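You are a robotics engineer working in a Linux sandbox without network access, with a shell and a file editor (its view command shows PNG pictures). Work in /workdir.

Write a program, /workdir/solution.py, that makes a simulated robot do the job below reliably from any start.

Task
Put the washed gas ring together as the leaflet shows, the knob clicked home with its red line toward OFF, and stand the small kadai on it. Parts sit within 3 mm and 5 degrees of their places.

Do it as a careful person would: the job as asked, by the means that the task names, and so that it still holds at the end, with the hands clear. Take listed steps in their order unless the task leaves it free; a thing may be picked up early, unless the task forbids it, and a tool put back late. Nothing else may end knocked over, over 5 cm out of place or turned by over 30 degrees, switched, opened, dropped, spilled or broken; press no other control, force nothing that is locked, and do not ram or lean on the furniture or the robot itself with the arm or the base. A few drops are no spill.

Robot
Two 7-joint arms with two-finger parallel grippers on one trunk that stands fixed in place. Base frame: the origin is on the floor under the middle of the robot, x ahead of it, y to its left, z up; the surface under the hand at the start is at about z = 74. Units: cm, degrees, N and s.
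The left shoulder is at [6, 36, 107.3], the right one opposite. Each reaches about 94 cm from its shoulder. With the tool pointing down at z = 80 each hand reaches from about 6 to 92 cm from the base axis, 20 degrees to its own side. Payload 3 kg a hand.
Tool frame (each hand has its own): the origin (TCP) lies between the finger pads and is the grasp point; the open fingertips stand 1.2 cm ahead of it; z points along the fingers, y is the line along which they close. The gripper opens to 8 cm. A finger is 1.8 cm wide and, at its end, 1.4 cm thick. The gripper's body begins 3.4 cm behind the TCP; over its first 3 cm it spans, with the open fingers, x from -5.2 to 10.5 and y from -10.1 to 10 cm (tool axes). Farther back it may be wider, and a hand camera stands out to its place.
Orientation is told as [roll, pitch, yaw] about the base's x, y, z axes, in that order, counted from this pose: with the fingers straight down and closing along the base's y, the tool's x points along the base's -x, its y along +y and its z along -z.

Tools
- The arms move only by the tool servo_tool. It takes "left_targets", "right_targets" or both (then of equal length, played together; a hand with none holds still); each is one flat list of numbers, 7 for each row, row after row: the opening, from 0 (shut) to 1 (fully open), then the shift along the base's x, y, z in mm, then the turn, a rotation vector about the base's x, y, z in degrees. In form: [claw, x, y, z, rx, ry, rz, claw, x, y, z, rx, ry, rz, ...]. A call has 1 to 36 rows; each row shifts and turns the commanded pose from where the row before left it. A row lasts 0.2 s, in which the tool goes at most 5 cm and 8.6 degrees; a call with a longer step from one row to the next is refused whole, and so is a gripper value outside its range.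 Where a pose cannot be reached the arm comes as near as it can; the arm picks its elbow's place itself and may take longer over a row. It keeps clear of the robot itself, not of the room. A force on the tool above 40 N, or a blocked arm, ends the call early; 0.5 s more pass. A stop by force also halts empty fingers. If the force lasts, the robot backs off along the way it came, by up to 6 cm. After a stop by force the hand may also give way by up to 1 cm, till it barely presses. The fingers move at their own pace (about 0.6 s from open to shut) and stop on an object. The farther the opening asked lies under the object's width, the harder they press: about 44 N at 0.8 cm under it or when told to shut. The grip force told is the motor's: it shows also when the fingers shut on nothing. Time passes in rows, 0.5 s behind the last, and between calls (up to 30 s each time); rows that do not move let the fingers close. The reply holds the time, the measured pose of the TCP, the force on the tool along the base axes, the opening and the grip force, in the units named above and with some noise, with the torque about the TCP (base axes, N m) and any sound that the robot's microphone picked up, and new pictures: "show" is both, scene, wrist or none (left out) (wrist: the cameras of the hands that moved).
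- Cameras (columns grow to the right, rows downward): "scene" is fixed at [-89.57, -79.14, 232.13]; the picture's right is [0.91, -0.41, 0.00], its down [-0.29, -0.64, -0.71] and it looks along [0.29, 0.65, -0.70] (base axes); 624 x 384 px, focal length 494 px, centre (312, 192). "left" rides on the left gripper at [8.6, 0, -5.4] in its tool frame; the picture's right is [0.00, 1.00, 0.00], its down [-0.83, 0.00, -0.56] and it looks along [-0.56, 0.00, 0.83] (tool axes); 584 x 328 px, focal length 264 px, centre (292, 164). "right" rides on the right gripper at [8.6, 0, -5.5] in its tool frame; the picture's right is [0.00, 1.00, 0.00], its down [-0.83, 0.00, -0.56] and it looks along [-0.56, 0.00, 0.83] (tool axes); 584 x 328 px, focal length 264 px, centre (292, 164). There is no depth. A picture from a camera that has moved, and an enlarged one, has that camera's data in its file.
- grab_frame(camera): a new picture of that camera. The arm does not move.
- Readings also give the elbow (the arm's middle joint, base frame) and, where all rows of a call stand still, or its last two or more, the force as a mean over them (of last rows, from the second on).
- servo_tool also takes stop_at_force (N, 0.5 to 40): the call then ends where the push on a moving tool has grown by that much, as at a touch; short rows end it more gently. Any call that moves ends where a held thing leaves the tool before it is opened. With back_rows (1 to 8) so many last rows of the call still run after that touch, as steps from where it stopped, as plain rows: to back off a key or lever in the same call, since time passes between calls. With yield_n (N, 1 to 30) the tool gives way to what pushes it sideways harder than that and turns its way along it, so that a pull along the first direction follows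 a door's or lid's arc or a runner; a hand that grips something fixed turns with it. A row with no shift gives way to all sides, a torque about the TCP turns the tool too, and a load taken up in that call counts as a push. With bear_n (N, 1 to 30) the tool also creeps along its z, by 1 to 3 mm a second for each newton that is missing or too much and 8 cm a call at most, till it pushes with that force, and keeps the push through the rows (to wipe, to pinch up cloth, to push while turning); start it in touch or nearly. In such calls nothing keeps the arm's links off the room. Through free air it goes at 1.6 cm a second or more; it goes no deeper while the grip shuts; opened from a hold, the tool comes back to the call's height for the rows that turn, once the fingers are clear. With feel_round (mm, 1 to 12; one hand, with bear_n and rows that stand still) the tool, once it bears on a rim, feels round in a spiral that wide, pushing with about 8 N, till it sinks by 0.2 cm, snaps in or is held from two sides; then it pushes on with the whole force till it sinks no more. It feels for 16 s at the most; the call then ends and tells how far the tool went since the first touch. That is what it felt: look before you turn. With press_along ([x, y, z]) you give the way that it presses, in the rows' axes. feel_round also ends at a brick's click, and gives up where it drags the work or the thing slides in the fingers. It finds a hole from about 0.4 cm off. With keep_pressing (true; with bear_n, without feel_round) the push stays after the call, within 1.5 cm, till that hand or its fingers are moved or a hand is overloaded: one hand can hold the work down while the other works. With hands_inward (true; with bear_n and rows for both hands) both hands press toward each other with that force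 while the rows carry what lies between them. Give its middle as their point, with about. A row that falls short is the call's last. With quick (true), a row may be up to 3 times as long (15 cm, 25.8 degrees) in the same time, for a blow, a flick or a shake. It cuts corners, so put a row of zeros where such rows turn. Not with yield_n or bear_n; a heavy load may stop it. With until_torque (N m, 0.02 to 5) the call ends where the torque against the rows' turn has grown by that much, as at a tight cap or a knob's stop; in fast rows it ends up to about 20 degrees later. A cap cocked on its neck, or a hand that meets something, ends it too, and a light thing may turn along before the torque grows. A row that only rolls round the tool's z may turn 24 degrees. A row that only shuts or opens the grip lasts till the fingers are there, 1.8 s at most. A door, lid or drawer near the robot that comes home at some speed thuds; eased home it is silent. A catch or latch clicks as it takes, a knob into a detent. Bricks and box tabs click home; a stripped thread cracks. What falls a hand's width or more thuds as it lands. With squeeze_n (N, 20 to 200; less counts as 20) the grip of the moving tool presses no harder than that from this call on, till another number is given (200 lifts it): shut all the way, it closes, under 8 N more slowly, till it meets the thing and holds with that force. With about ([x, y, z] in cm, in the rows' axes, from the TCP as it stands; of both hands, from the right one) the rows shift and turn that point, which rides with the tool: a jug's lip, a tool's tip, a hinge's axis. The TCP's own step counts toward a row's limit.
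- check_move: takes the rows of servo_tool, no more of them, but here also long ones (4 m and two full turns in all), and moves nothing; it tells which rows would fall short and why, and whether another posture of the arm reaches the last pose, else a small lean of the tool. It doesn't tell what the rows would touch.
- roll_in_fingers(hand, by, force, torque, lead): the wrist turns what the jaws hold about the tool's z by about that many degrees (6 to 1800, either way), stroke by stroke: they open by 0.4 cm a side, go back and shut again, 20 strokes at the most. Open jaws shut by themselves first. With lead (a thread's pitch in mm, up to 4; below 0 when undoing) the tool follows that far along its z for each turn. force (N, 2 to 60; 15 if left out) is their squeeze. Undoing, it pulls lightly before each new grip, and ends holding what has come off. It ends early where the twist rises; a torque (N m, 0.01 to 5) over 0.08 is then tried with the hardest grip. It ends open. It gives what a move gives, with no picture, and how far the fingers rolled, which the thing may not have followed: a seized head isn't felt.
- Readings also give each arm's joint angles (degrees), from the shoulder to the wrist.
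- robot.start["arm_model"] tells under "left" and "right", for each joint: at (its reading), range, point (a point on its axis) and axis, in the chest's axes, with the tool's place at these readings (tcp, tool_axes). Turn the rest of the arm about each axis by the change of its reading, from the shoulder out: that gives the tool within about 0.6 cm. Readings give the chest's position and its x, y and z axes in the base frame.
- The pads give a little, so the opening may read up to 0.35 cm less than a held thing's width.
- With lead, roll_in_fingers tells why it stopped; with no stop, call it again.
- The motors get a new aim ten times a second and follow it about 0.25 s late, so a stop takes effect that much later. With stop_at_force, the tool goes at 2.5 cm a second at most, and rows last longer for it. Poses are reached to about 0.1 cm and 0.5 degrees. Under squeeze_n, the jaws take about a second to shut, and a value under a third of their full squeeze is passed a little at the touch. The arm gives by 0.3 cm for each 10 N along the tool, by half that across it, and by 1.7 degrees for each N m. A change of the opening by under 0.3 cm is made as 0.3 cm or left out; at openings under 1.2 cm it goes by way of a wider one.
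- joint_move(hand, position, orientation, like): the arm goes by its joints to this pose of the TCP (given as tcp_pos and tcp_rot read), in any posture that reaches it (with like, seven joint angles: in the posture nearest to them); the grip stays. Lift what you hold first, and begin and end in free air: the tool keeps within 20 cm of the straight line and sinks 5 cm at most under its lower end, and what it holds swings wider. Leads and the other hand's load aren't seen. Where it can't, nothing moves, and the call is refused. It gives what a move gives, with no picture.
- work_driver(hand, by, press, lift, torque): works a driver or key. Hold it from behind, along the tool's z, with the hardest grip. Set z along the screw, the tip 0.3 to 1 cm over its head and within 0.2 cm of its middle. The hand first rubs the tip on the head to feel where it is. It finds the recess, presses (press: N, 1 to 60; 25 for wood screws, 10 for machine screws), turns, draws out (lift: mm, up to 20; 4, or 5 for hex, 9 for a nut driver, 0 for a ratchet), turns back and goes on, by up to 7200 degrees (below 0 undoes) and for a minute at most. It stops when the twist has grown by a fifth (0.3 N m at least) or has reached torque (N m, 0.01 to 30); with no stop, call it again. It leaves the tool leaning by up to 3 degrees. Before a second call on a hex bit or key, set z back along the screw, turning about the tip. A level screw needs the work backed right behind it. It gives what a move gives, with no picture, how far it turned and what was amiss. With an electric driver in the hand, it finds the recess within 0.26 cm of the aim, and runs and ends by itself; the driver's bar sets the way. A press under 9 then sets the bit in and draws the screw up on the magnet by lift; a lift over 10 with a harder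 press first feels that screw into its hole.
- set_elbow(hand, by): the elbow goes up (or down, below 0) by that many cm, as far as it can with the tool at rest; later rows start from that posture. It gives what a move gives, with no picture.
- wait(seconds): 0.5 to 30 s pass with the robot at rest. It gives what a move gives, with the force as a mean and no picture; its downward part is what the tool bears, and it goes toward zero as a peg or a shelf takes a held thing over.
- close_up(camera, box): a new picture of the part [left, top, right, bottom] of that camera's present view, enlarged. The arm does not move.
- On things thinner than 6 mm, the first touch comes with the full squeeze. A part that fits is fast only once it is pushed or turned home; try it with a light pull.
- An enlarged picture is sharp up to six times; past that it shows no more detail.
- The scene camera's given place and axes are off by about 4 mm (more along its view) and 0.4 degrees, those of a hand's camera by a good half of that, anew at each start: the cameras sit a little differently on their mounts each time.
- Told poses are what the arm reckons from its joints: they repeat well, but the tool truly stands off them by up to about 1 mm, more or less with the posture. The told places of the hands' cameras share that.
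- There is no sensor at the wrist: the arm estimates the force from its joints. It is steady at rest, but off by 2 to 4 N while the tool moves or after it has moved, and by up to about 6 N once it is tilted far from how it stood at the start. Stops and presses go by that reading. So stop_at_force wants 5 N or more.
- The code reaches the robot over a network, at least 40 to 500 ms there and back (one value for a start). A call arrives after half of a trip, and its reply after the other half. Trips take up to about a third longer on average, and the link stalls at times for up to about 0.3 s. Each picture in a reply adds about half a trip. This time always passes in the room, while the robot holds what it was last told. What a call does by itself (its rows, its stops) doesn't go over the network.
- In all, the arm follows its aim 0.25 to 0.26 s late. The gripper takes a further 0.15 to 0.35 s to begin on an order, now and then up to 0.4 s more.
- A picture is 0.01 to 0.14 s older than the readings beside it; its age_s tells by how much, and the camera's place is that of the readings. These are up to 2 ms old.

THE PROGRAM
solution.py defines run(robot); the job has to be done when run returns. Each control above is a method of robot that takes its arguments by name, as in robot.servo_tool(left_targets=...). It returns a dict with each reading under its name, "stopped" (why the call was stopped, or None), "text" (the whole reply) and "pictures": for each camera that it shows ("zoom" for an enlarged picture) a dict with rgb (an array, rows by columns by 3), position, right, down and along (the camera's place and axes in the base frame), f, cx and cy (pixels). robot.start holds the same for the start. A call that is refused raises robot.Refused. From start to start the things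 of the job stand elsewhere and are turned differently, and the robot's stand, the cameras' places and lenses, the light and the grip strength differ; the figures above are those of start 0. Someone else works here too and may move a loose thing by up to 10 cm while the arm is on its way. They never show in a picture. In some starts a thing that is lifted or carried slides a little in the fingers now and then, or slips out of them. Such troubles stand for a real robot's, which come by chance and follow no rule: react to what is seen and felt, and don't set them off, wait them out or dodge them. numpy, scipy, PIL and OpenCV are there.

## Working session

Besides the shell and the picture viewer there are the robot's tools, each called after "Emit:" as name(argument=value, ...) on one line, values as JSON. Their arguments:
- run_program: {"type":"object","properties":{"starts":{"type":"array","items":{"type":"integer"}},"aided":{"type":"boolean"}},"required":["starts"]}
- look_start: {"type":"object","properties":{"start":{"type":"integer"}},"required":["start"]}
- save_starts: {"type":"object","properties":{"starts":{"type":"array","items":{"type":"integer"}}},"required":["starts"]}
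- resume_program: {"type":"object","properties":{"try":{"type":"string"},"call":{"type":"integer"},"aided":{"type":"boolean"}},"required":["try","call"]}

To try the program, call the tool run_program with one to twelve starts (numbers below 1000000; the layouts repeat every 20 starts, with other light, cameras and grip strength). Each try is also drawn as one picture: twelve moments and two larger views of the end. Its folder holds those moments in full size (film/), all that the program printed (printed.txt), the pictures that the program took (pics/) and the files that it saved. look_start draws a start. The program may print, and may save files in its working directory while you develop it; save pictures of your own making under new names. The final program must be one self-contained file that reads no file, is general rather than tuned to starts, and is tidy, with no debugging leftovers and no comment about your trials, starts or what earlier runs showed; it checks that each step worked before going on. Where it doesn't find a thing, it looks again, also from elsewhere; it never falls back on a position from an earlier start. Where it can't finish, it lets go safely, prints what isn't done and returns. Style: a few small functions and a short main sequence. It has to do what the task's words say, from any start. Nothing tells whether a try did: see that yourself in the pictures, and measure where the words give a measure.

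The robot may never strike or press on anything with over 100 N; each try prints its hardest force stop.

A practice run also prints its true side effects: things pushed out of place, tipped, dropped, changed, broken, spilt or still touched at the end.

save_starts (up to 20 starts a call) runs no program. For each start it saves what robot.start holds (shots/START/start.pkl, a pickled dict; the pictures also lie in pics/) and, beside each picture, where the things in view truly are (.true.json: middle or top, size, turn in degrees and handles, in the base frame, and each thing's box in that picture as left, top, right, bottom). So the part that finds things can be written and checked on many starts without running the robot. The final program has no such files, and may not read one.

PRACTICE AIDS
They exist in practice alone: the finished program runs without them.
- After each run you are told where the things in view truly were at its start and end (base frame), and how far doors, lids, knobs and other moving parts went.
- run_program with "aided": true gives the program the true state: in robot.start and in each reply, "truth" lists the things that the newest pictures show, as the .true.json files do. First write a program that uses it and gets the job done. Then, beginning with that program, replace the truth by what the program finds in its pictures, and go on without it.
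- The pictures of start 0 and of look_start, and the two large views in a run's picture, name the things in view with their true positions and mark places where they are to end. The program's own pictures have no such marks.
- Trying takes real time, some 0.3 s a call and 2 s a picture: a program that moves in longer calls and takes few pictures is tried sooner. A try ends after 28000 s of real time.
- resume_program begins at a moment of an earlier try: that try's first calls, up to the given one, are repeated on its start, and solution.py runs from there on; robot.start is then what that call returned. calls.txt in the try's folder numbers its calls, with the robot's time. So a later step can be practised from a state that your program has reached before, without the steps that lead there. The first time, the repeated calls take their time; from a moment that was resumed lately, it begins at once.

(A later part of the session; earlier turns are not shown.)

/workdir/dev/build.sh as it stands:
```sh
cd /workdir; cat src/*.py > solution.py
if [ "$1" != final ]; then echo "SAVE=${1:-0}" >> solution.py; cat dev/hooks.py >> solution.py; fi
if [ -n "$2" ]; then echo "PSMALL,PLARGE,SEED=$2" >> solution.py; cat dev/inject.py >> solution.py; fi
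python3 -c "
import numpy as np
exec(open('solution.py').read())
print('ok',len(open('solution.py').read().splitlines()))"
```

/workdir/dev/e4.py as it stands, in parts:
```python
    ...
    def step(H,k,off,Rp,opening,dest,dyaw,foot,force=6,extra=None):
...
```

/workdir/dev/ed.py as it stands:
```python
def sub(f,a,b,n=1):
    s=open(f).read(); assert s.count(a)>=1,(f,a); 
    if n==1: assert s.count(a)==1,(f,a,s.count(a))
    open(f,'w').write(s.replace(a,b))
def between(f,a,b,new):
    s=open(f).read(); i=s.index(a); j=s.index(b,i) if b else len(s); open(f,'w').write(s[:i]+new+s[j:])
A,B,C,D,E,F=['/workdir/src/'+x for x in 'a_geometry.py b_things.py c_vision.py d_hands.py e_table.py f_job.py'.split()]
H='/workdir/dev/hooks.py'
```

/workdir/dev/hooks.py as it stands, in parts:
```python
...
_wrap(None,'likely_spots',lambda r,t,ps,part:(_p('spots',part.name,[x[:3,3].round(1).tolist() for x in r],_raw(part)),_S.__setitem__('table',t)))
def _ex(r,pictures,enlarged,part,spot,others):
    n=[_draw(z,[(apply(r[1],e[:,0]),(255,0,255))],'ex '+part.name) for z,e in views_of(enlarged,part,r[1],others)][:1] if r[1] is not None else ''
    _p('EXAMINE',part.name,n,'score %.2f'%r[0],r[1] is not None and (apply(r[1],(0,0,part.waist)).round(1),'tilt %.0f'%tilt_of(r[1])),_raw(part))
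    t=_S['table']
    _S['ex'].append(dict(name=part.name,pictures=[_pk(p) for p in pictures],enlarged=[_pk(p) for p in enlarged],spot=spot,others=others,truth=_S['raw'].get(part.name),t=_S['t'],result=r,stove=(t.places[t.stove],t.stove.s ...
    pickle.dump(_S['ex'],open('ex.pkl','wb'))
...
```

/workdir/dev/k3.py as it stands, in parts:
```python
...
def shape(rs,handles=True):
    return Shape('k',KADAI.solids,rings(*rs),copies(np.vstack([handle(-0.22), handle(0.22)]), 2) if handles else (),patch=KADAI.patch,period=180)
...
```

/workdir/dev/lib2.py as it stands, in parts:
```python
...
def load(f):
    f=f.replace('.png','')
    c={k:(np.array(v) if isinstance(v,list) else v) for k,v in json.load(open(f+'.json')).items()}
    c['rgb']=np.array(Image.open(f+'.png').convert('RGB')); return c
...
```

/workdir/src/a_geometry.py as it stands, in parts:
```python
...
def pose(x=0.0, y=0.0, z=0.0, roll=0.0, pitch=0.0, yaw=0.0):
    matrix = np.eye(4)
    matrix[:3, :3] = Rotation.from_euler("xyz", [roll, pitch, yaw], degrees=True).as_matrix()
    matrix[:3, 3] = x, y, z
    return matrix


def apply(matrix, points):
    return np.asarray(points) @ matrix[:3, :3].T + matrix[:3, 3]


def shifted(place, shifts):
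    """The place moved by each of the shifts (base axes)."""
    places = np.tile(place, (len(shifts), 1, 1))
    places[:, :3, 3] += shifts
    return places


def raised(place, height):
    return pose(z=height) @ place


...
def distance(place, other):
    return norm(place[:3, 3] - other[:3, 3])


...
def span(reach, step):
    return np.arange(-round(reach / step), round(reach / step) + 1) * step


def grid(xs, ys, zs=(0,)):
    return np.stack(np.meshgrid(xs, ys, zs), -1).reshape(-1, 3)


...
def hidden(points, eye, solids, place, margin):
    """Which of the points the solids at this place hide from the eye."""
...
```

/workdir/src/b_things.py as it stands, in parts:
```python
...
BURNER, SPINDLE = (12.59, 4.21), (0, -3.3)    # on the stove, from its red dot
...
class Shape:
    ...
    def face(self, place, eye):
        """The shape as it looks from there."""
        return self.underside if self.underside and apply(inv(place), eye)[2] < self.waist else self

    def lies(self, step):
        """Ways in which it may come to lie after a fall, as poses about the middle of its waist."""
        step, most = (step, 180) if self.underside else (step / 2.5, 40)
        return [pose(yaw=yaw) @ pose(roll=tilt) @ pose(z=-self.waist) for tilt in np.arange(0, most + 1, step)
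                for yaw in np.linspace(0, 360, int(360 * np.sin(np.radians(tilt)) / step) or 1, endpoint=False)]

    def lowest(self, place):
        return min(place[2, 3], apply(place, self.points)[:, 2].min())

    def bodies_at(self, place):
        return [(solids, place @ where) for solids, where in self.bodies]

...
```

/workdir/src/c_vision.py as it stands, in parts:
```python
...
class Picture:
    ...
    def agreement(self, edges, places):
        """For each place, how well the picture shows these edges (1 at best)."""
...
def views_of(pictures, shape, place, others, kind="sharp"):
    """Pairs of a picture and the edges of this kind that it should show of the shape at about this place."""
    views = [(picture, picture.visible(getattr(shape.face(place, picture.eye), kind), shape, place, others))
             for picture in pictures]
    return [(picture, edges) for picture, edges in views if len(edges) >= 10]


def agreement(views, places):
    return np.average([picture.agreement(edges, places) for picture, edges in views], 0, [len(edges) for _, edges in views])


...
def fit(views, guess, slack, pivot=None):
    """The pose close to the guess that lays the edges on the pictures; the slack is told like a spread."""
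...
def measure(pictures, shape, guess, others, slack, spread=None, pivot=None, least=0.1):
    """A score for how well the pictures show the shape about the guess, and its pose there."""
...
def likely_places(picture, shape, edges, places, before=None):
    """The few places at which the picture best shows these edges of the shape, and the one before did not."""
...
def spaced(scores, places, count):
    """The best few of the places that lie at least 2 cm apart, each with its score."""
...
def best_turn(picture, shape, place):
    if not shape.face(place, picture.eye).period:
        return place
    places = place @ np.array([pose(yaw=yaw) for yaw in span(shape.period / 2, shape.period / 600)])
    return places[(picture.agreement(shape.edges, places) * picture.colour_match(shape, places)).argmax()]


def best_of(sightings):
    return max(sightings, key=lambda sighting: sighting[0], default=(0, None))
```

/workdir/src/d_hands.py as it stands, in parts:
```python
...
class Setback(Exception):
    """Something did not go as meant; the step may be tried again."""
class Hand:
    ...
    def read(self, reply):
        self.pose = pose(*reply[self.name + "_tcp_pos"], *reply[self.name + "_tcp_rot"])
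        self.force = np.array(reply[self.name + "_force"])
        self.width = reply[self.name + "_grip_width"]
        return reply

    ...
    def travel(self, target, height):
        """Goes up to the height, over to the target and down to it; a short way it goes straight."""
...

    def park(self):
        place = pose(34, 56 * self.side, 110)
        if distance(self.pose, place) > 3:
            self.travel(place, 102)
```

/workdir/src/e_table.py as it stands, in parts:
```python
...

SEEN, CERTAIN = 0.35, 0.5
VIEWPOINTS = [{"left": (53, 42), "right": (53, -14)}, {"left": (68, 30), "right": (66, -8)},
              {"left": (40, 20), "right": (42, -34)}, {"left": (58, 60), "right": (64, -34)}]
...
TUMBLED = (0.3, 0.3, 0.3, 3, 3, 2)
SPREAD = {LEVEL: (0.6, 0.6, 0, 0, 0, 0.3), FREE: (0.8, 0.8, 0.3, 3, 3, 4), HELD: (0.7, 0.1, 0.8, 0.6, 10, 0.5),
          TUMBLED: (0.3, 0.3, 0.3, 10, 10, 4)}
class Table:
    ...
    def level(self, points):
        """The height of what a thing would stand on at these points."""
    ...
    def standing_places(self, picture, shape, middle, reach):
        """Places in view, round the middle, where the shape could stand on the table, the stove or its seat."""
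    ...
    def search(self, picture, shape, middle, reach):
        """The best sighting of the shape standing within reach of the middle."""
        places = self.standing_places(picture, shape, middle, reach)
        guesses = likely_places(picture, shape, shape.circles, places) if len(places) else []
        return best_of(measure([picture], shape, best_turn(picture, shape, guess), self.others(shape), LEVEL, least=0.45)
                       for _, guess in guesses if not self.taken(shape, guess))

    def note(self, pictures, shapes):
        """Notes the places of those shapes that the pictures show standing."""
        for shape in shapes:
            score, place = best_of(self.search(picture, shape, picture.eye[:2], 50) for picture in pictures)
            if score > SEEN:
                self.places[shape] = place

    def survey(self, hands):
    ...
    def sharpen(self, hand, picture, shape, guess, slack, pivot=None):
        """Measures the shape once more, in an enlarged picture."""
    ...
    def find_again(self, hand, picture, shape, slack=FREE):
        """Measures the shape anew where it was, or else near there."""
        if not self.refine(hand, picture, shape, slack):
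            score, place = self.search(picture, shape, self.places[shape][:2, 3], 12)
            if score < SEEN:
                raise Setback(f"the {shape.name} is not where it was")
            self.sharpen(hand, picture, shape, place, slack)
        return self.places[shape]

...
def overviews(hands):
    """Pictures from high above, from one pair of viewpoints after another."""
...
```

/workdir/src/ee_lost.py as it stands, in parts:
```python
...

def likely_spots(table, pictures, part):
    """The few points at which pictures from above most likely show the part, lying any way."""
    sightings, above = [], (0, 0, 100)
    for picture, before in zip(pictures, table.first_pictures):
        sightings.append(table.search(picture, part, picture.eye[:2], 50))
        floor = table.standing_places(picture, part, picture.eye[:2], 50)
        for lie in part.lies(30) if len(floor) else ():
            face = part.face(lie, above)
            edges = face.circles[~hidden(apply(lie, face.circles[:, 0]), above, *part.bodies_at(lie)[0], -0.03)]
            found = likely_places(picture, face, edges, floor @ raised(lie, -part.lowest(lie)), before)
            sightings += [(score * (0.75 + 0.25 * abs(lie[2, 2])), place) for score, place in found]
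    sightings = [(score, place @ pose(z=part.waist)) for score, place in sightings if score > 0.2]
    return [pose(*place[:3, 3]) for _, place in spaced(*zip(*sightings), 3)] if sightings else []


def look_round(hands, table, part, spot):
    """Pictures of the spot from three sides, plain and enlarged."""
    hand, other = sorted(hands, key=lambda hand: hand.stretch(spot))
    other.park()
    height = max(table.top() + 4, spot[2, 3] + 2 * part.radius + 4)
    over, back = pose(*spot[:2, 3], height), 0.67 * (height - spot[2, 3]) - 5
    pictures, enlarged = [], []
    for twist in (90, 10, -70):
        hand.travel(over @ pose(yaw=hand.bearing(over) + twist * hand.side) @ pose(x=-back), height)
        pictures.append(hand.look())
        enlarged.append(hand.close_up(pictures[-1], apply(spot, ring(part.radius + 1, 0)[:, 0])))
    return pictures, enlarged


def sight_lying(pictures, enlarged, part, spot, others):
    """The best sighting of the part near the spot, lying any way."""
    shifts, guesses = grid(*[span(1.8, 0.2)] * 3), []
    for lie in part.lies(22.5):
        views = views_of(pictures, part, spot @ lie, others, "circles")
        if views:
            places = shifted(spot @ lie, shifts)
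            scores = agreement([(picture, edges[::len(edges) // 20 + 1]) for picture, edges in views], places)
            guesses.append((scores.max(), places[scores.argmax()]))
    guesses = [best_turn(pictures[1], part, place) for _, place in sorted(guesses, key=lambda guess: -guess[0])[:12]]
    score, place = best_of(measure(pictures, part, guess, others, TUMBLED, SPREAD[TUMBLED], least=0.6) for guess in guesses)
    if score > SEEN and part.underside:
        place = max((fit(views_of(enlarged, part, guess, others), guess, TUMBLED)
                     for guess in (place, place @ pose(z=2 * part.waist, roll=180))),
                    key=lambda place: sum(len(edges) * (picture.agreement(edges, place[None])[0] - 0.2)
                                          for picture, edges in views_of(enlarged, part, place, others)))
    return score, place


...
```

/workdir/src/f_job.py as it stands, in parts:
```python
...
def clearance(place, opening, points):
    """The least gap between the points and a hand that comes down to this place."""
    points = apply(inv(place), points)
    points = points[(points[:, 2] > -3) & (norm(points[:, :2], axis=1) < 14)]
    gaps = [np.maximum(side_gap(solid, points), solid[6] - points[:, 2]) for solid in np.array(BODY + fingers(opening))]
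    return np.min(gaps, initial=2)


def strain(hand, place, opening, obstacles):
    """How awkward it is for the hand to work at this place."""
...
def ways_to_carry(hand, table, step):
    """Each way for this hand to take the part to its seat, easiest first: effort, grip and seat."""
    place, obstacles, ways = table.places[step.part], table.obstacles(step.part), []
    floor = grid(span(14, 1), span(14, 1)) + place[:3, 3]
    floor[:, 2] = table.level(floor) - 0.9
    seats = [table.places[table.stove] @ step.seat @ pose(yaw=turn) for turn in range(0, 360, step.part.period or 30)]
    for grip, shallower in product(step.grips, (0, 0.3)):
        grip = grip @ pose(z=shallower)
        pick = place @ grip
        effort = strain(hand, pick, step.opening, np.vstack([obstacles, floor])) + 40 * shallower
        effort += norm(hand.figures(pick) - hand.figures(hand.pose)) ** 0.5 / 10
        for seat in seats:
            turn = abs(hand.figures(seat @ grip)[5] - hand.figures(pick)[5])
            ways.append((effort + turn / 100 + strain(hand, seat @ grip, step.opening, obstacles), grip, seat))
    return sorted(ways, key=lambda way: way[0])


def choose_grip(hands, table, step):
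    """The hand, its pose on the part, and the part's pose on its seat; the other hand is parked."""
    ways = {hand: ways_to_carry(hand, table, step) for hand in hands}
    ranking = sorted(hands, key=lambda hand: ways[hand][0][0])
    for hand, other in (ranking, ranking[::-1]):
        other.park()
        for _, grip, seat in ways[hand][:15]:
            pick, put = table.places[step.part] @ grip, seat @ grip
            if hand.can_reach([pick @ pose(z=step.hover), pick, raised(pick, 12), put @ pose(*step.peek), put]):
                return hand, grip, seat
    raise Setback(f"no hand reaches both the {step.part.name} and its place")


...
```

View /workdir/runs/022_start21/film.png

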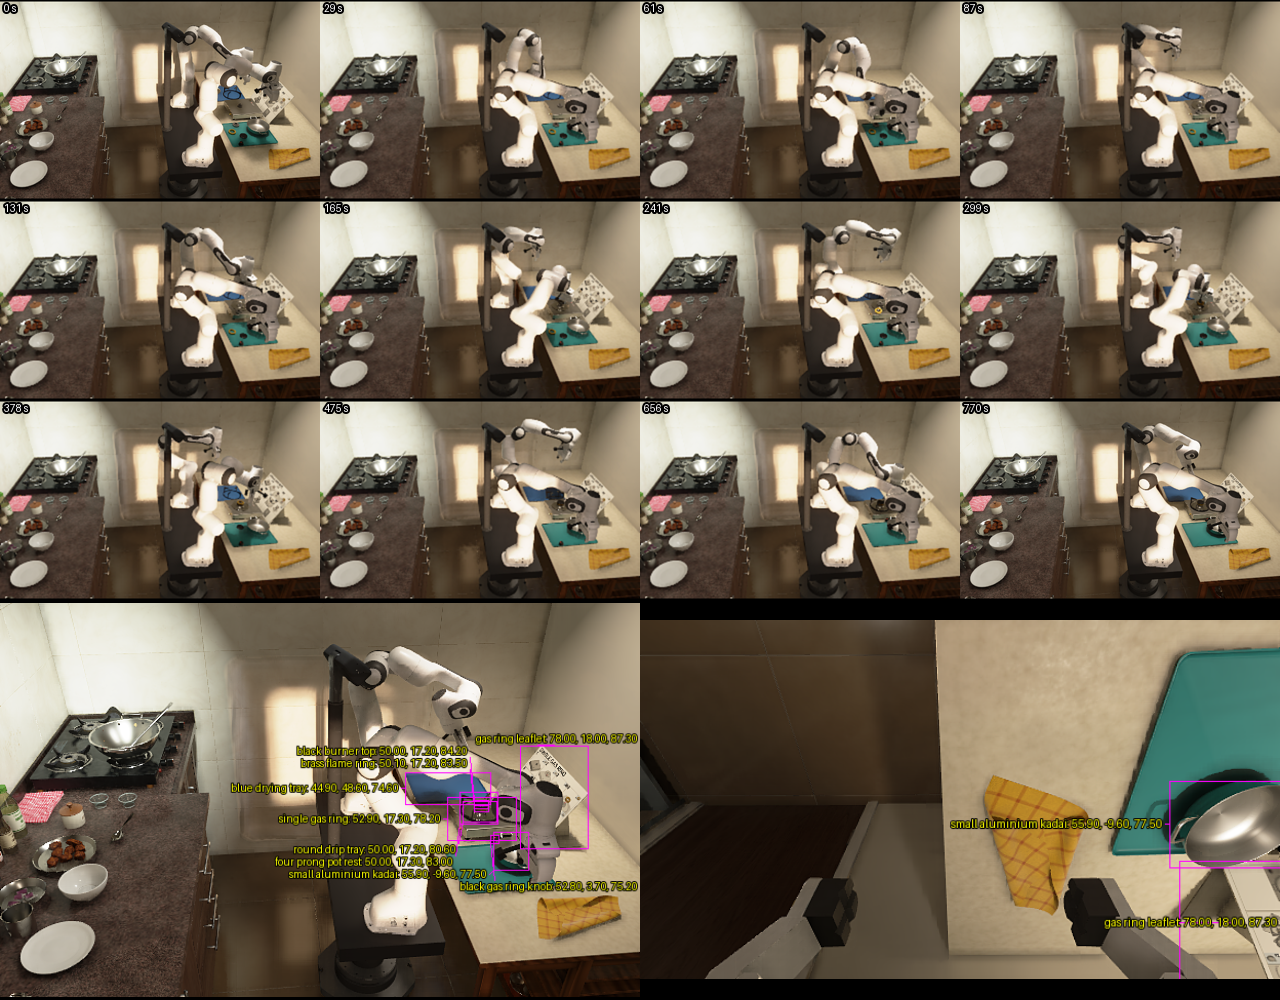

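```bash
cd /workdir && cat > solution.py <<'E'
def run(robot):
    r=robot.wait(seconds=0.5)
    print(r['left_tcp_pos'],r['left_tcp_rot'],r['left_joint angles'],r['left_elbow'])
    print(robot.check_move(left_targets=[1,-10,30,5,0,0,0])['text'])
    r=robot.joint_move(hand='left',position=[34,56,110],orientation=[0,0,0],like=[2.7,-35.9,1.1,147.3,0.7,68.6,3.3])
    print(r['t'],r['stopped'],r['left_tcp_pos'],r['left_tcp_rot'],r['left_joint angles'],r['left_elbow'])
E
python3 - <<'E'
import pickle
s=pickle.load(open('/workdir/shots/1/start.pkl','rb'))
print([j['range'] for j in s['arm_model']['left']['joints']] if isinstance(s['arm_model']['left'],dict) and 'joints' in s['arm_model']['left'] else s['arm_model']['left'])
E
```

```text
{'at': [4.67, -2.56, 2.75, 115.74, 0.08, 66.75, 7.4], 'range': [[-164.0, 164.0], [-99.0, 99.0], [-164.0, 164.0], [6.0, 174.0], [-164.0, 164.0], [-33.0, 179.0], [-209.0, 119.0]], 'point': [[6.0, 36.0, 0.0], [6.0, 36.0, 0.0], [4.59, 36.11, 31.57], [12.76, 35.05, 31.94], [50.99, 30.1, 24.4], [50.99, 30.1, 24.4], [59.73, 28.97, 13.71]], 'axis': [[0.0, 0.0, -1.0], [0.0814, 0.9967, 0.0], [0.0446, -0.0036, -0.999], [0.129, 0.9916, 0.0021], [-0.9117, 0.1177, 0.3937], [0.1285, 0.9917, 0.0009], [-0.0012, -0.0007, 1.0]], 'slides': [False, False, False, False, False, False, False], 'tcp': [59.74, 28.98, 3.71], 'tool_axes': [[-1.0, -0.0004, -0.0012], [-0.0004, 1.0, 0.0007], [0.0012, 0.0007, -1.0]]}
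```

Emit:
resume_program(try="022_start21", call=404)

```text
start 21: the program ran to its end; ended at 769 s after 3 calls; force stops 1, the hardest at 40 N; side effects: none; picture: runs/023_start21/film.png
truly, at the start (base frame, cm): single gas ring middle [52.9, 17.3, 78.2], turned 92.0 degrees; round drip tray middle [35.8, 53.9, 75.0], turned -91.0 degrees; grey burner base middle [40.6, -2.6, 75.5], turned 111.0 degrees; brass flame ring middle [34.9, -10.8, 75.0], turned -88.0 degrees; black burner top middle [42.1, -16.5, 75.1], turned -88.0 degrees; four prong pot rest middle [52.5, 44.9, 77.4], turned -91.0 degrees; small aluminium kadai middle [55.9, -9.5, 77.5], turned -90.0 degrees; black gas ring knob middle [37.2, -25.1, 75.6], turned -12.0 degrees; teal drying tray middle [47.5, -13.1, 74.6], turned -88.0 degrees; gas ring leaflet middle [78.0, 18.0, 87.3], turned -90.0 degrees; blue drying tray middle [44.9, 48.6, 74.6], turned -91.0 degrees; yellow napkin middle [66.1, -40.9, 74.6], its own corners [[58.7, -40.8, 74.1], [48.4, -50.4, 74.2], [67.1, -34.7, 74.2], [85.5, -34.3, 74.9]], 54% lying open
truly, at the end (base frame, cm): single gas ring middle [52.9, 17.3, 78.2], turned 92.0 degrees; round drip tray middle [50.0, 17.2, 80.6], turned -92.0 degrees; grey burner base middle [50.1, 17.2, 82.3], turned 118.0 degrees; brass flame ring middle [50.1, 17.2, 83.5], turned -89.0 degrees; black burner top middle [50.0, 17.2, 84.2], turned -97.0 degrees; four prong pot rest middle [50.0, 17.3, 83.0], turned -88.0 degrees; small aluminium kadai middle [55.9, -9.6, 77.5], turned -90.0 degrees; black gas ring knob middle [52.8, 3.7, 75.2], turned 38.0 degrees; blue drying tray middle [44.9, 48.6, 74.6], turned -91.0 degrees
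[43.18, 29.75, 104.5] [3.2, -27.3, -4.5] [16.9, -15.8, 0.8, 138.3, 163.3, -32.6, -153.9] [5.29, 36.09, 140.01]
every row is in reach
768.8 None [33.97, 56.01, 110.0] [0.0, 0.1, 0.2] [-11.0, -41.1, -21.2, 149.5, -14.6, 70.4, -22.1] [-9.29, 36.1, 136.21]
```

```bash
cd /workdir && cat > /tmp/e.py <<'E'
exec(open('dev/ed.py').read())
L='/workdir/src/ee_lost.py'
open('dev/ed.py','a').write("L='/workdir/src/ee_lost.py'\n")
between(D,'    def park(self):',None,'''    def park(self):
        """Goes up and aside; by the joints if the wrist has wound itself up."""
        place = pose(34, 56 * self.side, 110)
        try:
            if distance(self.pose, place) > 3:
                self.travel(place, 103)
        except Setback:
            posture = self.robot.start[self.name + "_joint angles"]
            self.read(self.robot.joint_move(hand=self.name, position=place[:3, 3].tolist(), orientation=[0, 0, 0], like=posture))
''')
sub(E,"SEEN, CERTAIN = 0.35, 0.5\n","STILL_THERE, SEEN, CERTAIN = 0.27, 0.35, 0.48      # scores that a sighting needs\n")
sub(E,'''        if score > SEEN:
            self.sharpen(hand, picture, shape, place, slack)
        return score > SEEN''','''        if score > STILL_THERE:
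            self.sharpen(hand, picture, shape, place, slack)
        return score > STILL_THERE''')
sub(E,'''        if score < SEEN:
            raise Setback(f"the {shape.name} is not seen in the hand")''','''        if score < STILL_THERE:
            raise Setback(f"the {shape.name} is not seen in the hand")''')
between(L,'def likely_spots','def look_round','''def likely_spots(table, pictures, part):
    """The few points at which pictures from above most likely show the part, lying any way."""
    sightings, above = [], (0, 0, 100)
    burner = table.places[table.stove] @ pose(*BURNER)
    for picture, before in zip(pictures, table.first_pictures):
        sightings.append(table.search(picture, part, picture.eye[:2], 50))
        floor = table.standing_places(picture, part, picture.eye[:2], 50)
        for lie in part.lies(30) if len(floor) else ():
            edges = part.face(lie, above).circles
            edges = edges[~hidden(apply(lie, edges[:, 0]), above, *part.bodies_at(lie)[0], -0.03)]
            places = floor @ raised(lie, -part.lowest(lie))
            for score, place in likely_places(picture, part.underside or part, edges, places, before):
                # parts on edge, and those among the many edges round the burner, are easily seen where there are none
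                sightings.append((score * (0.75 + 0.25 * abs(lie[2, 2])) * (1 if distance(place, burner) > 10 else 0.7), place))
    sightings = [(score, place @ pose(z=part.waist)) for score, place in sightings if score > 0.2]
    return [pose(*place[:3, 3]) for _, place in spaced(*zip(*sightings), 4)] if sightings else []


''')
between(L,'def sight_lying',None,'''def sight_lying(pictures, enlarged, table, part, spot):
    """The best sighting of the part near the spot, lying any way."""
    shifts, others, guesses = grid(*[span(1.8, 0.2)] * 3), table.others(part), []
    shifts = shifts[spot[2, 3] + shifts[:, 2] > table.level(spot[:3, 3] + shifts)]
    for lie in part.lies(22.5):
        views = views_of(pictures, part, spot @ lie, others, "circles")
        if views:
            places = shifted(spot @ lie, shifts)
            scores = agreement([(picture, edges[::len(edges) // 20 + 1]) for picture, edges in views], places)
            guesses.append((scores.max(), places[scores.argmax()]))
    guesses = [best_turn(pictures[1], part, place) for _, place in sorted(guesses, key=lambda guess: -guess[0])[:12]]
    score, place = best_of(measure(pictures, part, guess, others, TUMBLED, SPREAD[TUMBLED], least=0.9) for guess in guesses)
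    if score > SEEN and part.underside:
        place = max((fit(views_of(enlarged, part, guess, others), guess, TUMBLED)
                     for guess in (place, place @ pose(z=2 * part.waist, roll=180))),
                    key=lambda place: sum(len(edges) * (picture.agreement(edges, place[None])[0] - 0.2)
                                          for picture, edges in views_of(enlarged, part, place, others)))
    return score, place


def track_down(hands, table, part):
    """Looks from above for the stove and a part that was lost, then closely wherever the part may lie."""
    examined = []
    for pictures in overviews(hands):
        table.note(pictures, [table.stove])
        best = 0, None
        for spot in likely_spots(table, pictures, part) if table.stove in table.places else ():
            if best[0] < CERTAIN and all(distance(spot, other) > 1.2 for other in examined):
                examined.append(spot)
                best = best_of([best, sight_lying(*look_round(hands, table, part, spot), table, part, spot)])
        if best[0] > SEEN:
            table.places[part] = best[1]
            return
''')
sub(F,'''        effort = strain(hand, pick, step.opening, np.vstack([obstacles, floor])) + 40 * shallower
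''','''        if min(clearance(pick, step.opening, obstacles), clearance(pick, step.opening, floor) - 0.8) < 0:
            continue
        effort = strain(hand, pick, step.opening, np.vstack([obstacles, floor])) + 40 * shallower
''')
sub(F,'''    ranking = sorted(hands, key=lambda hand: ways[hand][0][0])
''','''    ranking = sorted(hands, key=lambda hand: min((way[0] for way in ways[hand]), default=0))
''')
sub(H,"def _ex(r,pictures,enlarged,part,spot,others):\n","def _ex(r,pictures,enlarged,t,part,spot):\n    others=t.others(part)\n")
sub(H,"stove=(t.places[t.stove],t.stove.sharp,t.stove.points))","stove=(t.places[t.stove],t.stove.sharp,t.stove.points),trays=t.trays)")
E
python3 /tmp/e.py; sh dev/build.sh 0 1,0.3,0
```

```text
ok 1209
```

Emit:
run_program(starts=[22,24,25,26], aided=true)

```text
start 22: the program ran to its end; ended at 747 s after 329 calls; force stops 0; side effects: none; picture: runs/024_start22/film.png
truly, at the start (base frame, cm): single gas ring middle [66.6, 18.1, 78.2], turned -80.0 degrees; round drip tray middle [54.3, 56.8, 75.0], turned -90.0 degrees; grey burner base middle [56.5, -3.2, 75.5], turned -90.0 degrees; brass flame ring middle [48.6, -10.6, 75.0], turned 6.0 degrees; black burner top middle [56.5, -15.2, 75.1], turned -90.0 degrees; four prong pot rest middle [71.1, 47.9, 77.4], turned -90.0 degrees; small aluminium kadai middle [70.0, -12.0, 77.5], turned -90.0 degrees; black gas ring knob middle [62.4, -28.8, 75.2], turned -171.0 degrees; blue drying tray middle [63.5, 51.6, 74.6], turned -90.0 degrees; teal drying tray middle [62.0, -12.0, 74.6], turned -90.0 degrees; gas ring leaflet middle [93.0, 18.0, 87.3], turned -90.0 degrees; yellow napkin middle [81.1, -40.9, 74.6], its own corners [[73.7, -40.8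, 74.1], [63.4, -50.4, 74.2], [82.1, -34.7, 74.2], [100.5, -34.3, 74.9]], 54% lying open
truly, at the end (base frame, cm): single gas ring middle [66.6, 18.1, 78.2], turned -80.0 degrees; round drip tray middle [69.4, 18.5, 80.6], turned -79.0 degrees; grey burner base middle [69.4, 18.6, 82.3], turned -69.0 degrees; brass flame ring middle [69.4, 18.6, 83.5], turned 22.0 degrees; black burner top middle [65.5, -0.4, 75.3], turned 78.0 degrees; four prong pot rest middle [71.1, 47.9, 77.4], turned -90.0 degrees; small aluminium kadai middle [70.5, -12.9, 77.5], turned -91.0 degrees; black gas ring knob middle [62.4, -28.8, 75.2], turned -171.0 degrees
e burner top and its place [34.0, -55.96, 109.95]
no hand reaches both the burner top and its place
 660.8 #301 spots burner top [[65.5, -0.1, 75.3], [64.0, 11.2, 82.7], [64.2, 2.2, 77.1], [62.4, 6.6, 81.7]] true [65.5, -0.4, 75.3] tilt 5 age 0
 688.3 #311 EXAMINE burner top ['o059'] score 0.66 (array([65.5, -0.4, 75.4]), 'tilt 3') true [65.5, -0.4, 75.3] tilt 5 age 0
 700.6 #313 SETBACK no hand reaches both the burner top and its place [34.02, -55.93, 109.96]
no hand reaches both the burner top and its place
 707.7 #317 spots burner top [[65.6, -0.1, 75.3], [63.8, 11.3, 82.7], [64.4, 2.0, 77.1], [80.7, -15.4, 76.7]] true [65.5, -0.4, 75.3] tilt 5 age 0
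 735.0 #327 EXAMINE burner top ['o062'] score 0.66 (array([65.5, -0.3, 75.4]), 'tilt 3') true [65.5, -0.4, 75.3] tilt 5 age 0
 747.3 #329 SETBACK no hand reaches both the burner top and its place [33.94, -55.96, 110.0]
no hand reaches both the burner top and its place
Not done: burner top, pot rest, knob, kadai
 747.3 #329 END cpu 157

start 24: the program ran to its end; ended at 924 s after 512 calls; force stops 0; side effects: none; picture: runs/024_start24/film.png
truly, at the start (base frame, cm): single gas ring middle [46.1, 12.5, 78.2], turned -82.0 degrees; grey burner base middle [42.1, -12.9, 75.5], turned 88.0 degrees; brass flame ring middle [34.4, -8.6, 75.0], turned -83.0 degrees; black burner top middle [41.5, -20.2, 75.1], turned -90.0 degrees; four prong pot rest middle [55.1, 39.2, 77.4], turned -92.0 degrees; small aluminium kadai middle [55.0, -17.0, 77.5], turned -90.0 degrees; black gas ring knob middle [33.1, -34.5, 75.2], turned 98.0 degrees; gas ring leaflet middle [78.3, 11.8, 87.3], turned -89.0 degrees; teal drying tray middle [47.0, -17.0, 74.6], turned -90.0 degrees; yellow napkin middle [66.1, -46.0, 74.6], its own corners [[58.6, -45.8, 74.1], [48.4, -55.4, 74.2], [67.1, -39.8, 74.2], [85.5, -39.3, 74.9]], 54% lying open; blue drying tray middle [47.7, 43.2, 74.6], turned -92.0 degrees
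truly, at the end (base frame, cm): single gas ring middle [46.1, 12.5, 78.2], turned -82.0 degrees; round drip tray middle [48.9, 12.9, 80.6], turned -83.0 degrees; grey burner base middle [48.9, 13.0, 82.3], turned 95.0 degrees; brass flame ring middle [48.9, 13.0, 83.5], turned -81.0 degrees; black burner top middle [48.9, 13.0, 84.2], turned -101.0 degrees; four prong pot rest middle [48.7, 13.1, 83.0], turned -82.0 degrees; small aluminium kadai middle [55.0, -17.0, 77.5], turned -90.0 degrees; black gas ring knob middle [34.1, -26.5, 75.6], turned 135.0 degrees; blue drying tray middle [47.7, 43.2, 74.6], turned -92.0 degrees
ge 0
 816.3 #465 SETBACK the right hand did not arrive: out of reach [30.57, -29.18, 90.0]
the right hand did not arrive: out of reach
 832.0 #474 spots knob [[34.0, -26.5, 74.6], [42.1, 25.6, 76.2], [55.9, 0.3, 76.2], [48.2, 24.7, 76.2]] true [34.1, -26.5, 75.6] tilt 0 age 0
 849.2 #479 SETBACK the right hand did not arrive: out of reach [30.52, -29.03, 90.0]
the right hand did not arrive: out of reach
 865.0 #488 spots knob [[34.1, -26.5, 74.6], [55.9, 0.3, 76.2], [42.1, 25.5, 76.2], [48.2, 24.6, 76.2]] true [34.1, -26.5, 75.6] tilt 0 age 0
 881.8 #493 SETBACK the right hand did not arrive: out of reach [30.53, -28.93, 89.96]
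the right hand did not arrive: out of reach
 897.6 #502 spots knob [[34.1, -26.5, 74.6], [55.9, 0.4, 76.2], [41.9, 25.6, 76.2], [48.3, 24.7, 76.2]] true [34.1, -26.5, 75.6] tilt 0 age 0
 914.8 #507 SETBACK the right hand did not arrive: out of reach [30.55, -28.96, 90.09]
the right hand did not arrive: out of reach
Not done: knob, kadai
 923.8 #512 END cpu 132

start 25: the program ran to its end; ended at 1119 s after 604 calls; force stops 0; side effects: gr cup was dropped, not set down; gr cap was dropped, not set down; picture: runs/024_start25/film.png
truly, at the start (base frame, cm): single gas ring middle [42.9, 28.3, 78.2], turned -88.0 degrees; grey burner base middle [41.9, 4.0, 75.5], turned 89.0 degrees; brass flame ring middle [33.8, 7.3, 75.0], turned 9.0 degrees; black burner top middle [40.8, -4.5, 75.1], turned -91.0 degrees; four prong pot rest middle [55.6, 59.0, 77.4], turned -91.0 degrees; small aluminium kadai middle [54.4, -1.6, 77.5], turned -91.0 degrees; black gas ring knob middle [39.8, -13.0, 75.6], turned -154.0 degrees; teal drying tray middle [46.4, -1.4, 74.6], turned -91.0 degrees; gas ring leaflet middle [78.0, 28.0, 87.3], turned -90.0 degrees; blue drying tray middle [48.0, 62.7, 74.6], turned -91.0 degrees
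truly, at the end (base frame, cm): single gas ring middle [42.9, 28.3, 78.2], turned -88.0 degrees; round drip tray middle [45.6, 28.4, 80.6], turned -89.0 degrees; brass flame ring middle [45.6, 28.5, 83.5], turned 117.0 degrees; black burner top middle [45.6, 28.5, 84.2], turned -86.0 degrees; four prong pot rest middle [45.7, 28.6, 83.0], turned -88.0 degrees; small aluminium kadai middle [45.6, 28.4, 89.1], turned -88.0 degrees; black gas ring knob middle [33.3, 20.4, 81.5], turned -88.0 degrees; blue drying tray middle [48.0, 62.7, 74.6], turned -91.0 degrees
 #582    see r o110 kadai score 0.62 vis 0.50 [57.20 -4.60 74.38 | -0.0 -0.0 1.3]  err [ 0.    0.   -0.02] yaw 0.3 truetilt 0
1088.9 #584    open 0 w 0.29 F [-0.6 -0.4  0. ]
1090.9 #587    see r o111 kadai score 0.70 vis 0.26 [57.22 -4.62 76.42 | 0.1 -0.4 1.2]  err [ 0.02 -0.02  0.12] yaw 0.2 truetilt 0
1097.2 #591    see r o112 kadai score 0.77 vis 0.25 [42.63 31.92 91.71 | -0.1 -0.1 3.1]  err [-0.07  0.02  0.01] yaw 0.1 truetilt 0
1097.2 #592    see r o113 stove score 0.51 vis 0.29 [33.21 23.74 79.98 | -0.0 0.0 2.5]  err [-0.04 -0.02 -0.02] yaw 0.5 truetilt 0
1099.6 #595    see r o114 kadai score 0.78 vis 0.26 [45.68 28.64 89.20 | 0.1 0.1 3.0]  err [-0.02  0.04  0.1 ] yaw -0.0 truetilt 0
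1107.2 #599    open 2.8 w 2.79 F [ 0.9  0.4 -0.7]
1111.0 #603    see r o115 kadai score 0.61 vis 0.79 [45.55 28.42 86.04 | 0.0 0.0 3.0]  err [-0.05  0.02  0.04] yaw 1.0 truetilt 0
1111.0 #603 SEATED kadai [-0.06 -0.07 0.05 | 0.0 0.0 0.5] TRUE [-0.09 -0.    0.  ] yaw 0 tilt 0
1118.8 #604 END cpu 163

start 26: the program ran to its end; ended at 728 s after 301 calls; force stops 0; side effects: none; picture: runs/024_start26/film.png
truly, at the start (base frame, cm): single gas ring middle [44.9, 12.6, 78.2], turned -96.0 degrees; round drip tray middle [38.1, 48.4, 75.0], turned -93.0 degrees; grey burner base middle [41.5, -8.2, 75.5], turned -90.0 degrees; brass flame ring middle [34.5, -14.2, 75.0], turned -90.0 degrees; black burner top middle [41.5, -20.2, 75.1], turned -90.0 degrees; four prong pot rest middle [54.4, 38.8, 77.4], turned -93.0 degrees; small aluminium kadai middle [55.0, -17.0, 77.5], turned -90.0 degrees; black gas ring knob middle [37.3, -33.1, 75.2], turned -66.0 degrees; teal drying tray middle [47.0, -17.0, 74.6], turned -90.0 degrees; gas ring leaflet middle [78.0, 14.4, 87.3], turned -91.0 degrees; yellow napkin middle [66.1, -46.0, 74.6], its own corners [[58.6, -45.8, 74.1], [48.4, -55.4, 74.2], [67.1, -39.8, 74.2], [85.5, -39.3, 74.9]], 54% lying open; blue drying tray middle [47.0, 42.7, 74.6], turned -93.0 degrees
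truly, at the end (base frame, cm): single gas ring middle [44.9, 12.6, 78.2], turned -96.0 degrees; round drip tray middle [47.7, 12.2, 80.6], turned -101.0 degrees; grey burner base middle [47.7, 12.2, 82.3], turned -98.0 degrees; brass flame ring middle [41.2, -2.1, 75.6], turned 58.0 degrees; black burner top middle [41.5, -20.2, 75.1], turned -90.0 degrees; four prong pot rest middle [54.4, 38.8, 77.4], turned -93.0 degrees; small aluminium kadai middle [55.0, -17.0, 77.5], turned -90.0 degrees; black gas ring knob middle [37.3, -33.1, 75.2], turned -66.0 degrees; blue drying tray middle [47.0, 42.7, 74.6], turned -93.0 degrees
ce [34.0, -56.06, 110.06]
no hand reaches both the flame ring and its place
 643.2 #273 spots flame ring [[41.0, -1.8, 74.6], [40.9, -4.3, 75.0], [41.8, 1.5, 80.6], [62.3, -5.2, 75.0]] true [41.2, -2.1, 75.6] tilt 159 age 0
 668.0 #283 EXAMINE flame ring ['o051'] score 0.56 (array([41.1, -2.1, 75.6]), 'tilt 159') true [41.2, -2.1, 75.6] tilt 159 age 0
 681.3 #285 SETBACK no hand reaches both the flame ring and its place [33.99, -56.05, 110.0]
no hand reaches both the flame ring and its place
 688.6 #289 spots flame ring [[41.0, -1.8, 74.6], [40.8, -4.0, 75.0], [41.7, 1.5, 80.6], [55.1, -6.8, 75.0]] true [41.2, -2.1, 75.6] tilt 159 age 0
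 714.0 #299 EXAMINE flame ring ['o054'] score 0.56 (array([41.2, -2.1, 75.6]), 'tilt 159') true [41.2, -2.1, 75.6] tilt 159 age 0
 727.5 #301 SETBACK no hand reaches both the flame ring and its place [33.99, -55.95, 110.03]
no hand reaches both the flame ring and its place
Not done: flame ring, burner top, pot rest, knob, kadai
 727.5 #301 END cpu 128
```

```bash
cd /workdir; for n in 22 24 25 26; do echo "== $n"; grep -E "SETBACK|EXAMINE|spots|UPRIGHT|HANDED|NOT |check|grip|  ! " runs/024_start$n/printed.txt | grep -v "grip drip" | sed -E 's/ seat \[.*\]//; s/spots ([a-z ]*) \[(\[[^]]*\]).*\]\] /spots \1 \2 /; s/array//' | cut -c1-135 | awk '{k=$3 $4 $5; c[k]++; if(c[k]<=2) print}' | head -34; done
```

```text
== 22
  60.3 #38 grip burner base left [56.61 -2.84 76.10 | 0.0 -0.0 -60.0] clear 1.2
  66.9 #43 grip burner base left [56.51 -3.17 76.02 | -0.0 -0.0 -55.3] clear 1.2
  87.3 #56 SETBACK INJECTED DROP burner base [69.4, 18.54, 90.92]
 106.2 #65 spots burner base [67.0, 13.2, 81.1] true [66.5, 14.1, 81.8] tilt 12 age 0
 135.5 #75 EXAMINE burner base ['o012'] score 0.52 (([66.5, 14.1, 81.7]), 'tilt 12') true [66.5, 14.1, 81.8] tilt 12 age 0
 175.9 #104 grip flame ring left [48.72 -10.42 75.90 | -0.0 0.0 -20.0] clear 1.1
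 200.5 #118 SETBACK INJECTED DROP flame ring [69.2, 18.2, 92.1]
 218.9 #127 spots flame ring [64.9, 11.5, 80.6] true [64.8, 11.9, 81.5] tilt 18 age 0
 249.4 #137 EXAMINE flame ring ['o025'] score 0.53 (([64.8, 11.8, 81.4]), 'tilt 18') true [64.8, 11.9, 81.5] tilt 18 age 0
 249.4 #138 grip flame ring left [64.68 11.63 82.24 | 6.4 16.9 -104.0] clear 0.5
 288.9 #166 grip burner top left [56.65 -14.94 76.10 | 0.0 0.0 -10.0] clear 1.2
 314.5 #180    ! servo_tool  thud
 333.2 #189 spots burner top [65.2, -0.4, 76.1] true [65.5, -0.4, 75.3] tilt 5 age 0
 360.3 #199 EXAMINE burner top ['o038'] score 0.64 (([65.5, -0.3, 75.5]), 'tilt 4') true [65.5, -0.4, 75.3] tilt 5 age 0
 372.8 #201 SETBACK no hand reaches both the burner top and its place [34.08, -55.99, 109.96]
 380.0 #205 spots burner top [65.0, -0.4, 76.1] true [65.5, -0.4, 75.3] tilt 5 age 0
 407.1 #215 EXAMINE burner top ['o041'] score 0.67 (([65.5, -0.3, 75.5]), 'tilt 2') true [65.5, -0.4, 75.3] tilt 5 age 0
 419.6 #217 SETBACK no hand reaches both the burner top and its place [34.02, -56.0, 109.94]
== 24
  50.1 #37 grip burner base left [41.99 -12.78 76.10 | -0.0 -0.0 -50.0] clear 0.7
  69.5 #51 SETBACK INJECTED DROP burner base [46.79, 5.2, 89.59]
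  87.1 #60 spots burner base [44.1, -5.1, 75.5] true [44.2, -5.2, 76.0] tilt 13 age 0
 109.4 #70 EXAMINE burner base ['o011'] score 0.55 (([44.2, -5.2, 75.9]), 'tilt 13') true [44.2, -5.2, 76.0] tilt 13 age 0
 122.0 #73 grip burner base left [44.21 -5.37 76.51 | 9.3 9.6 -44.4] clear 0.5
 163.6 #104 grip flame ring right [34.24 -8.52 75.90 | 0.0 0.0 40.0] clear 0.7
 183.7 #118    ! servo_tool  thud
 183.7 #118 SETBACK INJECTED DROP flame ring [43.84, 5.31, 90.27]
 202.1 #127 spots flame ring [38.0, -3.8, 75.1] true [38.3, -3.8, 75.8] tilt 16 age 0
 226.0 #137 EXAMINE flame ring ['o024'] score 0.61 (([38.3, -3.8, 75.7]), 'tilt 16') true [38.3, -3.8, 75.8] tilt 16 age 0
 238.7 #140 grip flame ring left [38.28 -4.07 76.52 | 8.0 14.4 -60.5] clear 0.4
 269.1 #163    ! servo_tool stopped in row 6 (left hand): the force on the tool changed by as much as was asked; the c None
 281.0 #171 grip burner top right [41.43 -20.17 76.10 | 0.0 -0.0 40.0] clear 1.2
 320.5 #194 spots burner top [46.1, 3.3, 80.9] true [46.1, 2.6, 80.7] tilt 180 age 0
 345.4 #204 EXAMINE burner top ['o037'] score 0.59 (([46.1,  2.6, 80.4]), 'tilt 180') true [46.1, 2.6, 80.7] tilt 180 age 0
 357.3 #207 grip burner top right [46.08 2.58 81.37 | -0.0 -0.1 42.6] clear 0.5
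 409.4 #231 HANDED OVER burner top
 422.3 #234    ! servo_tool stopped in row 16 (left hand): the force on the tool changed by as much as was asked; the  None
 432.2 #240 SET UPRIGHT burner top true [38.6, 48.8, 75.1] tilt 0 age 2
 466.4 #270 grip pot rest left [50.50 44.10 79.80 | -0.0 0.0 -47.4] clear 2.0
 502.3 #292 spots pot rest [49.8, 16.6, 80.3] true [49.6, 16.8, 83.8] tilt 6 age 0
 527.1 #302 EXAMINE pot rest ['o054'] score 0.57 (([49.6, 16.5, 80.9]), 'tilt 6') true [49.6, 16.8, 83.8] tilt 6 age 0
 527.1 #303 grip pot rest left [44.68 21.15 85.61 | -5.2 -2.6 -39.3] clear 2.0
 568.4 #333    check right hand would fall short: row 2, 3, 4, 5, 6, 7, 8, 9, 10, 11, 12, 13, 14, 15 (row 2: the arm would meet the rob
 568.4 #334    check right hand would fall short: row 3, 4, 5, 6, 7, 8, 9, 10 (row 3: joint 4, 7 at its end (1 is at the shoulder); sho
 568.4 #345 grip knob left [33.09 -34.37 75.95 | -0.0 0.0 -117.3] clear 1.1
 589.0 #367 grip knob left [33.09 -34.44 75.90 | 0.0 -0.0 -105.0] clear 1.7
 614.8 #381    ! servo_tool  thud
 634.3 #390 spots knob [34.0, -26.4, 74.6] true [34.1, -26.5, 75.6] tilt 0 age 0
 652.2 #395 SETBACK the right hand did not arrive: out of reach [30.62, -29.2, 89.91]
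 667.9 #404 spots knob [34.0, -26.5, 74.6] true [34.1, -26.5, 75.6] tilt 0 age 0
 685.4 #409 SETBACK the right hand did not arrive: out of reach [30.69, -29.13, 90.05]
 865.0 #488 spots knob [34.1, -26.5, 74.6] true [34.1, -26.5, 75.6] tilt 0 age 0
 897.6 #502 spots knob [34.1, -26.5, 74.6] true [34.1, -26.5, 75.6] tilt 0 age 0
== 25
  48.2 #35 grip burner base left [41.70 4.09 76.10 | 0.0 0.0 -50.0] clear 1.1
  55.6 #41    NOT FOUND burner base 0.04 o009
  55.6 #41 SETBACK the burner base has been moved [41.95, 4.08, 79.58]
  74.5 #50 spots burner base [47.2, 7.2, 75.5] true [47.2, 7.2, 75.5] tilt 0 age 0
  99.3 #60 EXAMINE burner base ['o010'] score 0.57 (([47.3,  7.2, 75.4]), 'tilt 0') true [47.2, 7.2, 75.5] tilt 0 age 0
  99.3 #61 grip burner base left [47.25 7.21 76.31 | 0.3 0.1 -126.5] clear 0.2
 113.7 #73    ! servo_tool stopped in row 12 (left hand): the force on the tool changed by as much as was asked; the  None
 115.0 #74    ! servo_tool stopped in row 3 (left hand): the force on the tool changed by as much as was asked; the c None
 116.2 #75 SETBACK something is in the way at the burner base [47.34, 7.16, 77.56]
 135.9 #84 spots burner base [47.0, 7.2, 75.5] true [47.2, 7.2, 75.5] tilt 0 age 0
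 161.6 #94 EXAMINE burner base ['o016'] score 0.55 (([47.3,  7.2, 75.3]), 'tilt 1') true [47.2, 7.2, 75.5] tilt 0 age 0
 176.1 #105 SETBACK something is in the way at the burner base [47.26, 7.09, 77.27]
 234.7 #126 SETBACK no hand reaches both the burner base and its place [33.99, 55.95, 110.02]
 280.0 #142 SETBACK no hand reaches both the burner base and its place [34.09, 55.94, 110.02]
 336.6 #171 SETBACK INJECTED DROP burner base [45.81, 26.02, 90.57]
 435.6 #216 HANDED OVER burner base
 461.4 #224 SET UPRIGHT burner base true [47.3, 7.3, 75.5] tilt 0 age 6
 622.0 #300 grip flame ring left [33.62 7.37 75.90 | -0.0 0.0 -140.0] clear 0.6
 644.2 #314 SETBACK INJECTED DROP flame ring [45.67, 28.27, 92.26]
 662.1 #323 spots flame ring [41.8, 21.0, 80.7] true [42.1, 20.0, 81.4] tilt 165 age 0
 686.9 #333 EXAMINE flame ring ['o059'] score 0.49 (([42.1, 20. , 81.3]), 'tilt 165') true [42.1, 20.0, 81.4] tilt 165 age 0
 698.7 #336 grip flame ring right [41.96 19.78 82.18 | -2.1 -14.6 75.9] clear 0.9
 754.2 #361 HANDED OVER flame ring
 777.6 #369 SET UPRIGHT flame ring true [38.8, 68.0, 75.0] tilt 0 age 3
 811.9 #399 grip burner top left [40.59 -4.47 76.10 | 0.0 -0.0 -20.0] clear 0.9
 832.5 #413    ! servo_tool  thud
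 849.5 #422 spots burner top [42.6, 8.1, 75.3] true [42.9, 8.1, 75.1] tilt 0 age 0
 874.8 #432 EXAMINE burner top ['o076'] score 0.61 (([42.9,  8.2, 75.2]), 'tilt 0') true [42.9, 8.1, 75.1] tilt 0 age 0
 874.8 #433 grip burner top left [42.90 8.15 76.00 | -0.4 0.2 -62.2] clear 0.7
 911.9 #462 grip pot rest left [50.86 63.65 79.80 | -0.0 0.0 -45.5] clear 2.0
 950.5 #492 grip knob right [39.42 -12.94 76.65 | -0.0 0.0 31.5] clear 0.1
 963.3 #499 grip knob left [39.75 -12.98 76.32 | 0.0 -0.0 -86.6] clear 0.4
 985.6 #513    ! servo_tool  thud
1003.3 #522 spots knob [38.5, -9.3, 74.6] true [38.9, -9.4, 75.6] tilt 0 age 0
== 26
  42.9 #22 SETBACK INJECTED DROP drip tray [42.34, 14.16, 86.71]
  61.3 #31 spots drip tray [41.6, 21.6, 80.6] true [41.3, 21.4, 80.6] tilt 0 age 0
  87.8 #41 EXAMINE drip tray ['o004'] score 0.56 (([41.3, 21.5, 80.6]), 'tilt 2') true [41.3, 21.4, 80.6] tilt 0 age 0
 150.0 #74 grip burner base left [41.44 -8.23 76.10 | -0.0 0.0 -60.0] clear 0.9
 175.5 #88 SETBACK INJECTED DROP burner base [47.77, 12.22, 90.73]
 194.2 #97 spots burner base [46.4, 6.9, 81.1] true [46.2, 7.1, 81.8] tilt 12 age 0
 222.1 #107 EXAMINE burner base ['o017'] score 0.54 (([46.2,  7.1, 81.8]), 'tilt 12') true [46.2, 7.1, 81.8] tilt 12 age 0
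 236.0 #110 grip burner base right [46.28 7.24 82.41 | -6.9 9.9 41.1] clear 0.5
 275.0 #138 grip flame ring right [34.41 -14.25 75.90 | 0.0 0.0 20.0] clear 1.1
 299.9 #152    ! servo_tool  thud
 319.7 #161 spots flame ring [41.0, -1.7, 74.7] true [41.2, -2.1, 75.6] tilt 159 age 0
 345.0 #171 EXAMINE flame ring ['o030'] score 0.56 (([41.2, -2.1, 75.6]), 'tilt 159') true [41.2, -2.1, 75.6] tilt 159 age 0
 358.4 #173 SETBACK no hand reaches both the flame ring and its place [33.99, -56.0, 110.04]
 365.6 #177 spots flame ring [41.1, -2.1, 74.6] true [41.2, -2.1, 75.6] tilt 159 age 0
 391.1 #187 EXAMINE flame ring ['o033'] score 0.55 (([41.2, -2.1, 75.6]), 'tilt 159') true [41.2, -2.1, 75.6] tilt 159 age 0
 404.4 #189 SETBACK no hand reaches both the flame ring and its place [34.01, -55.95, 109.96]
```

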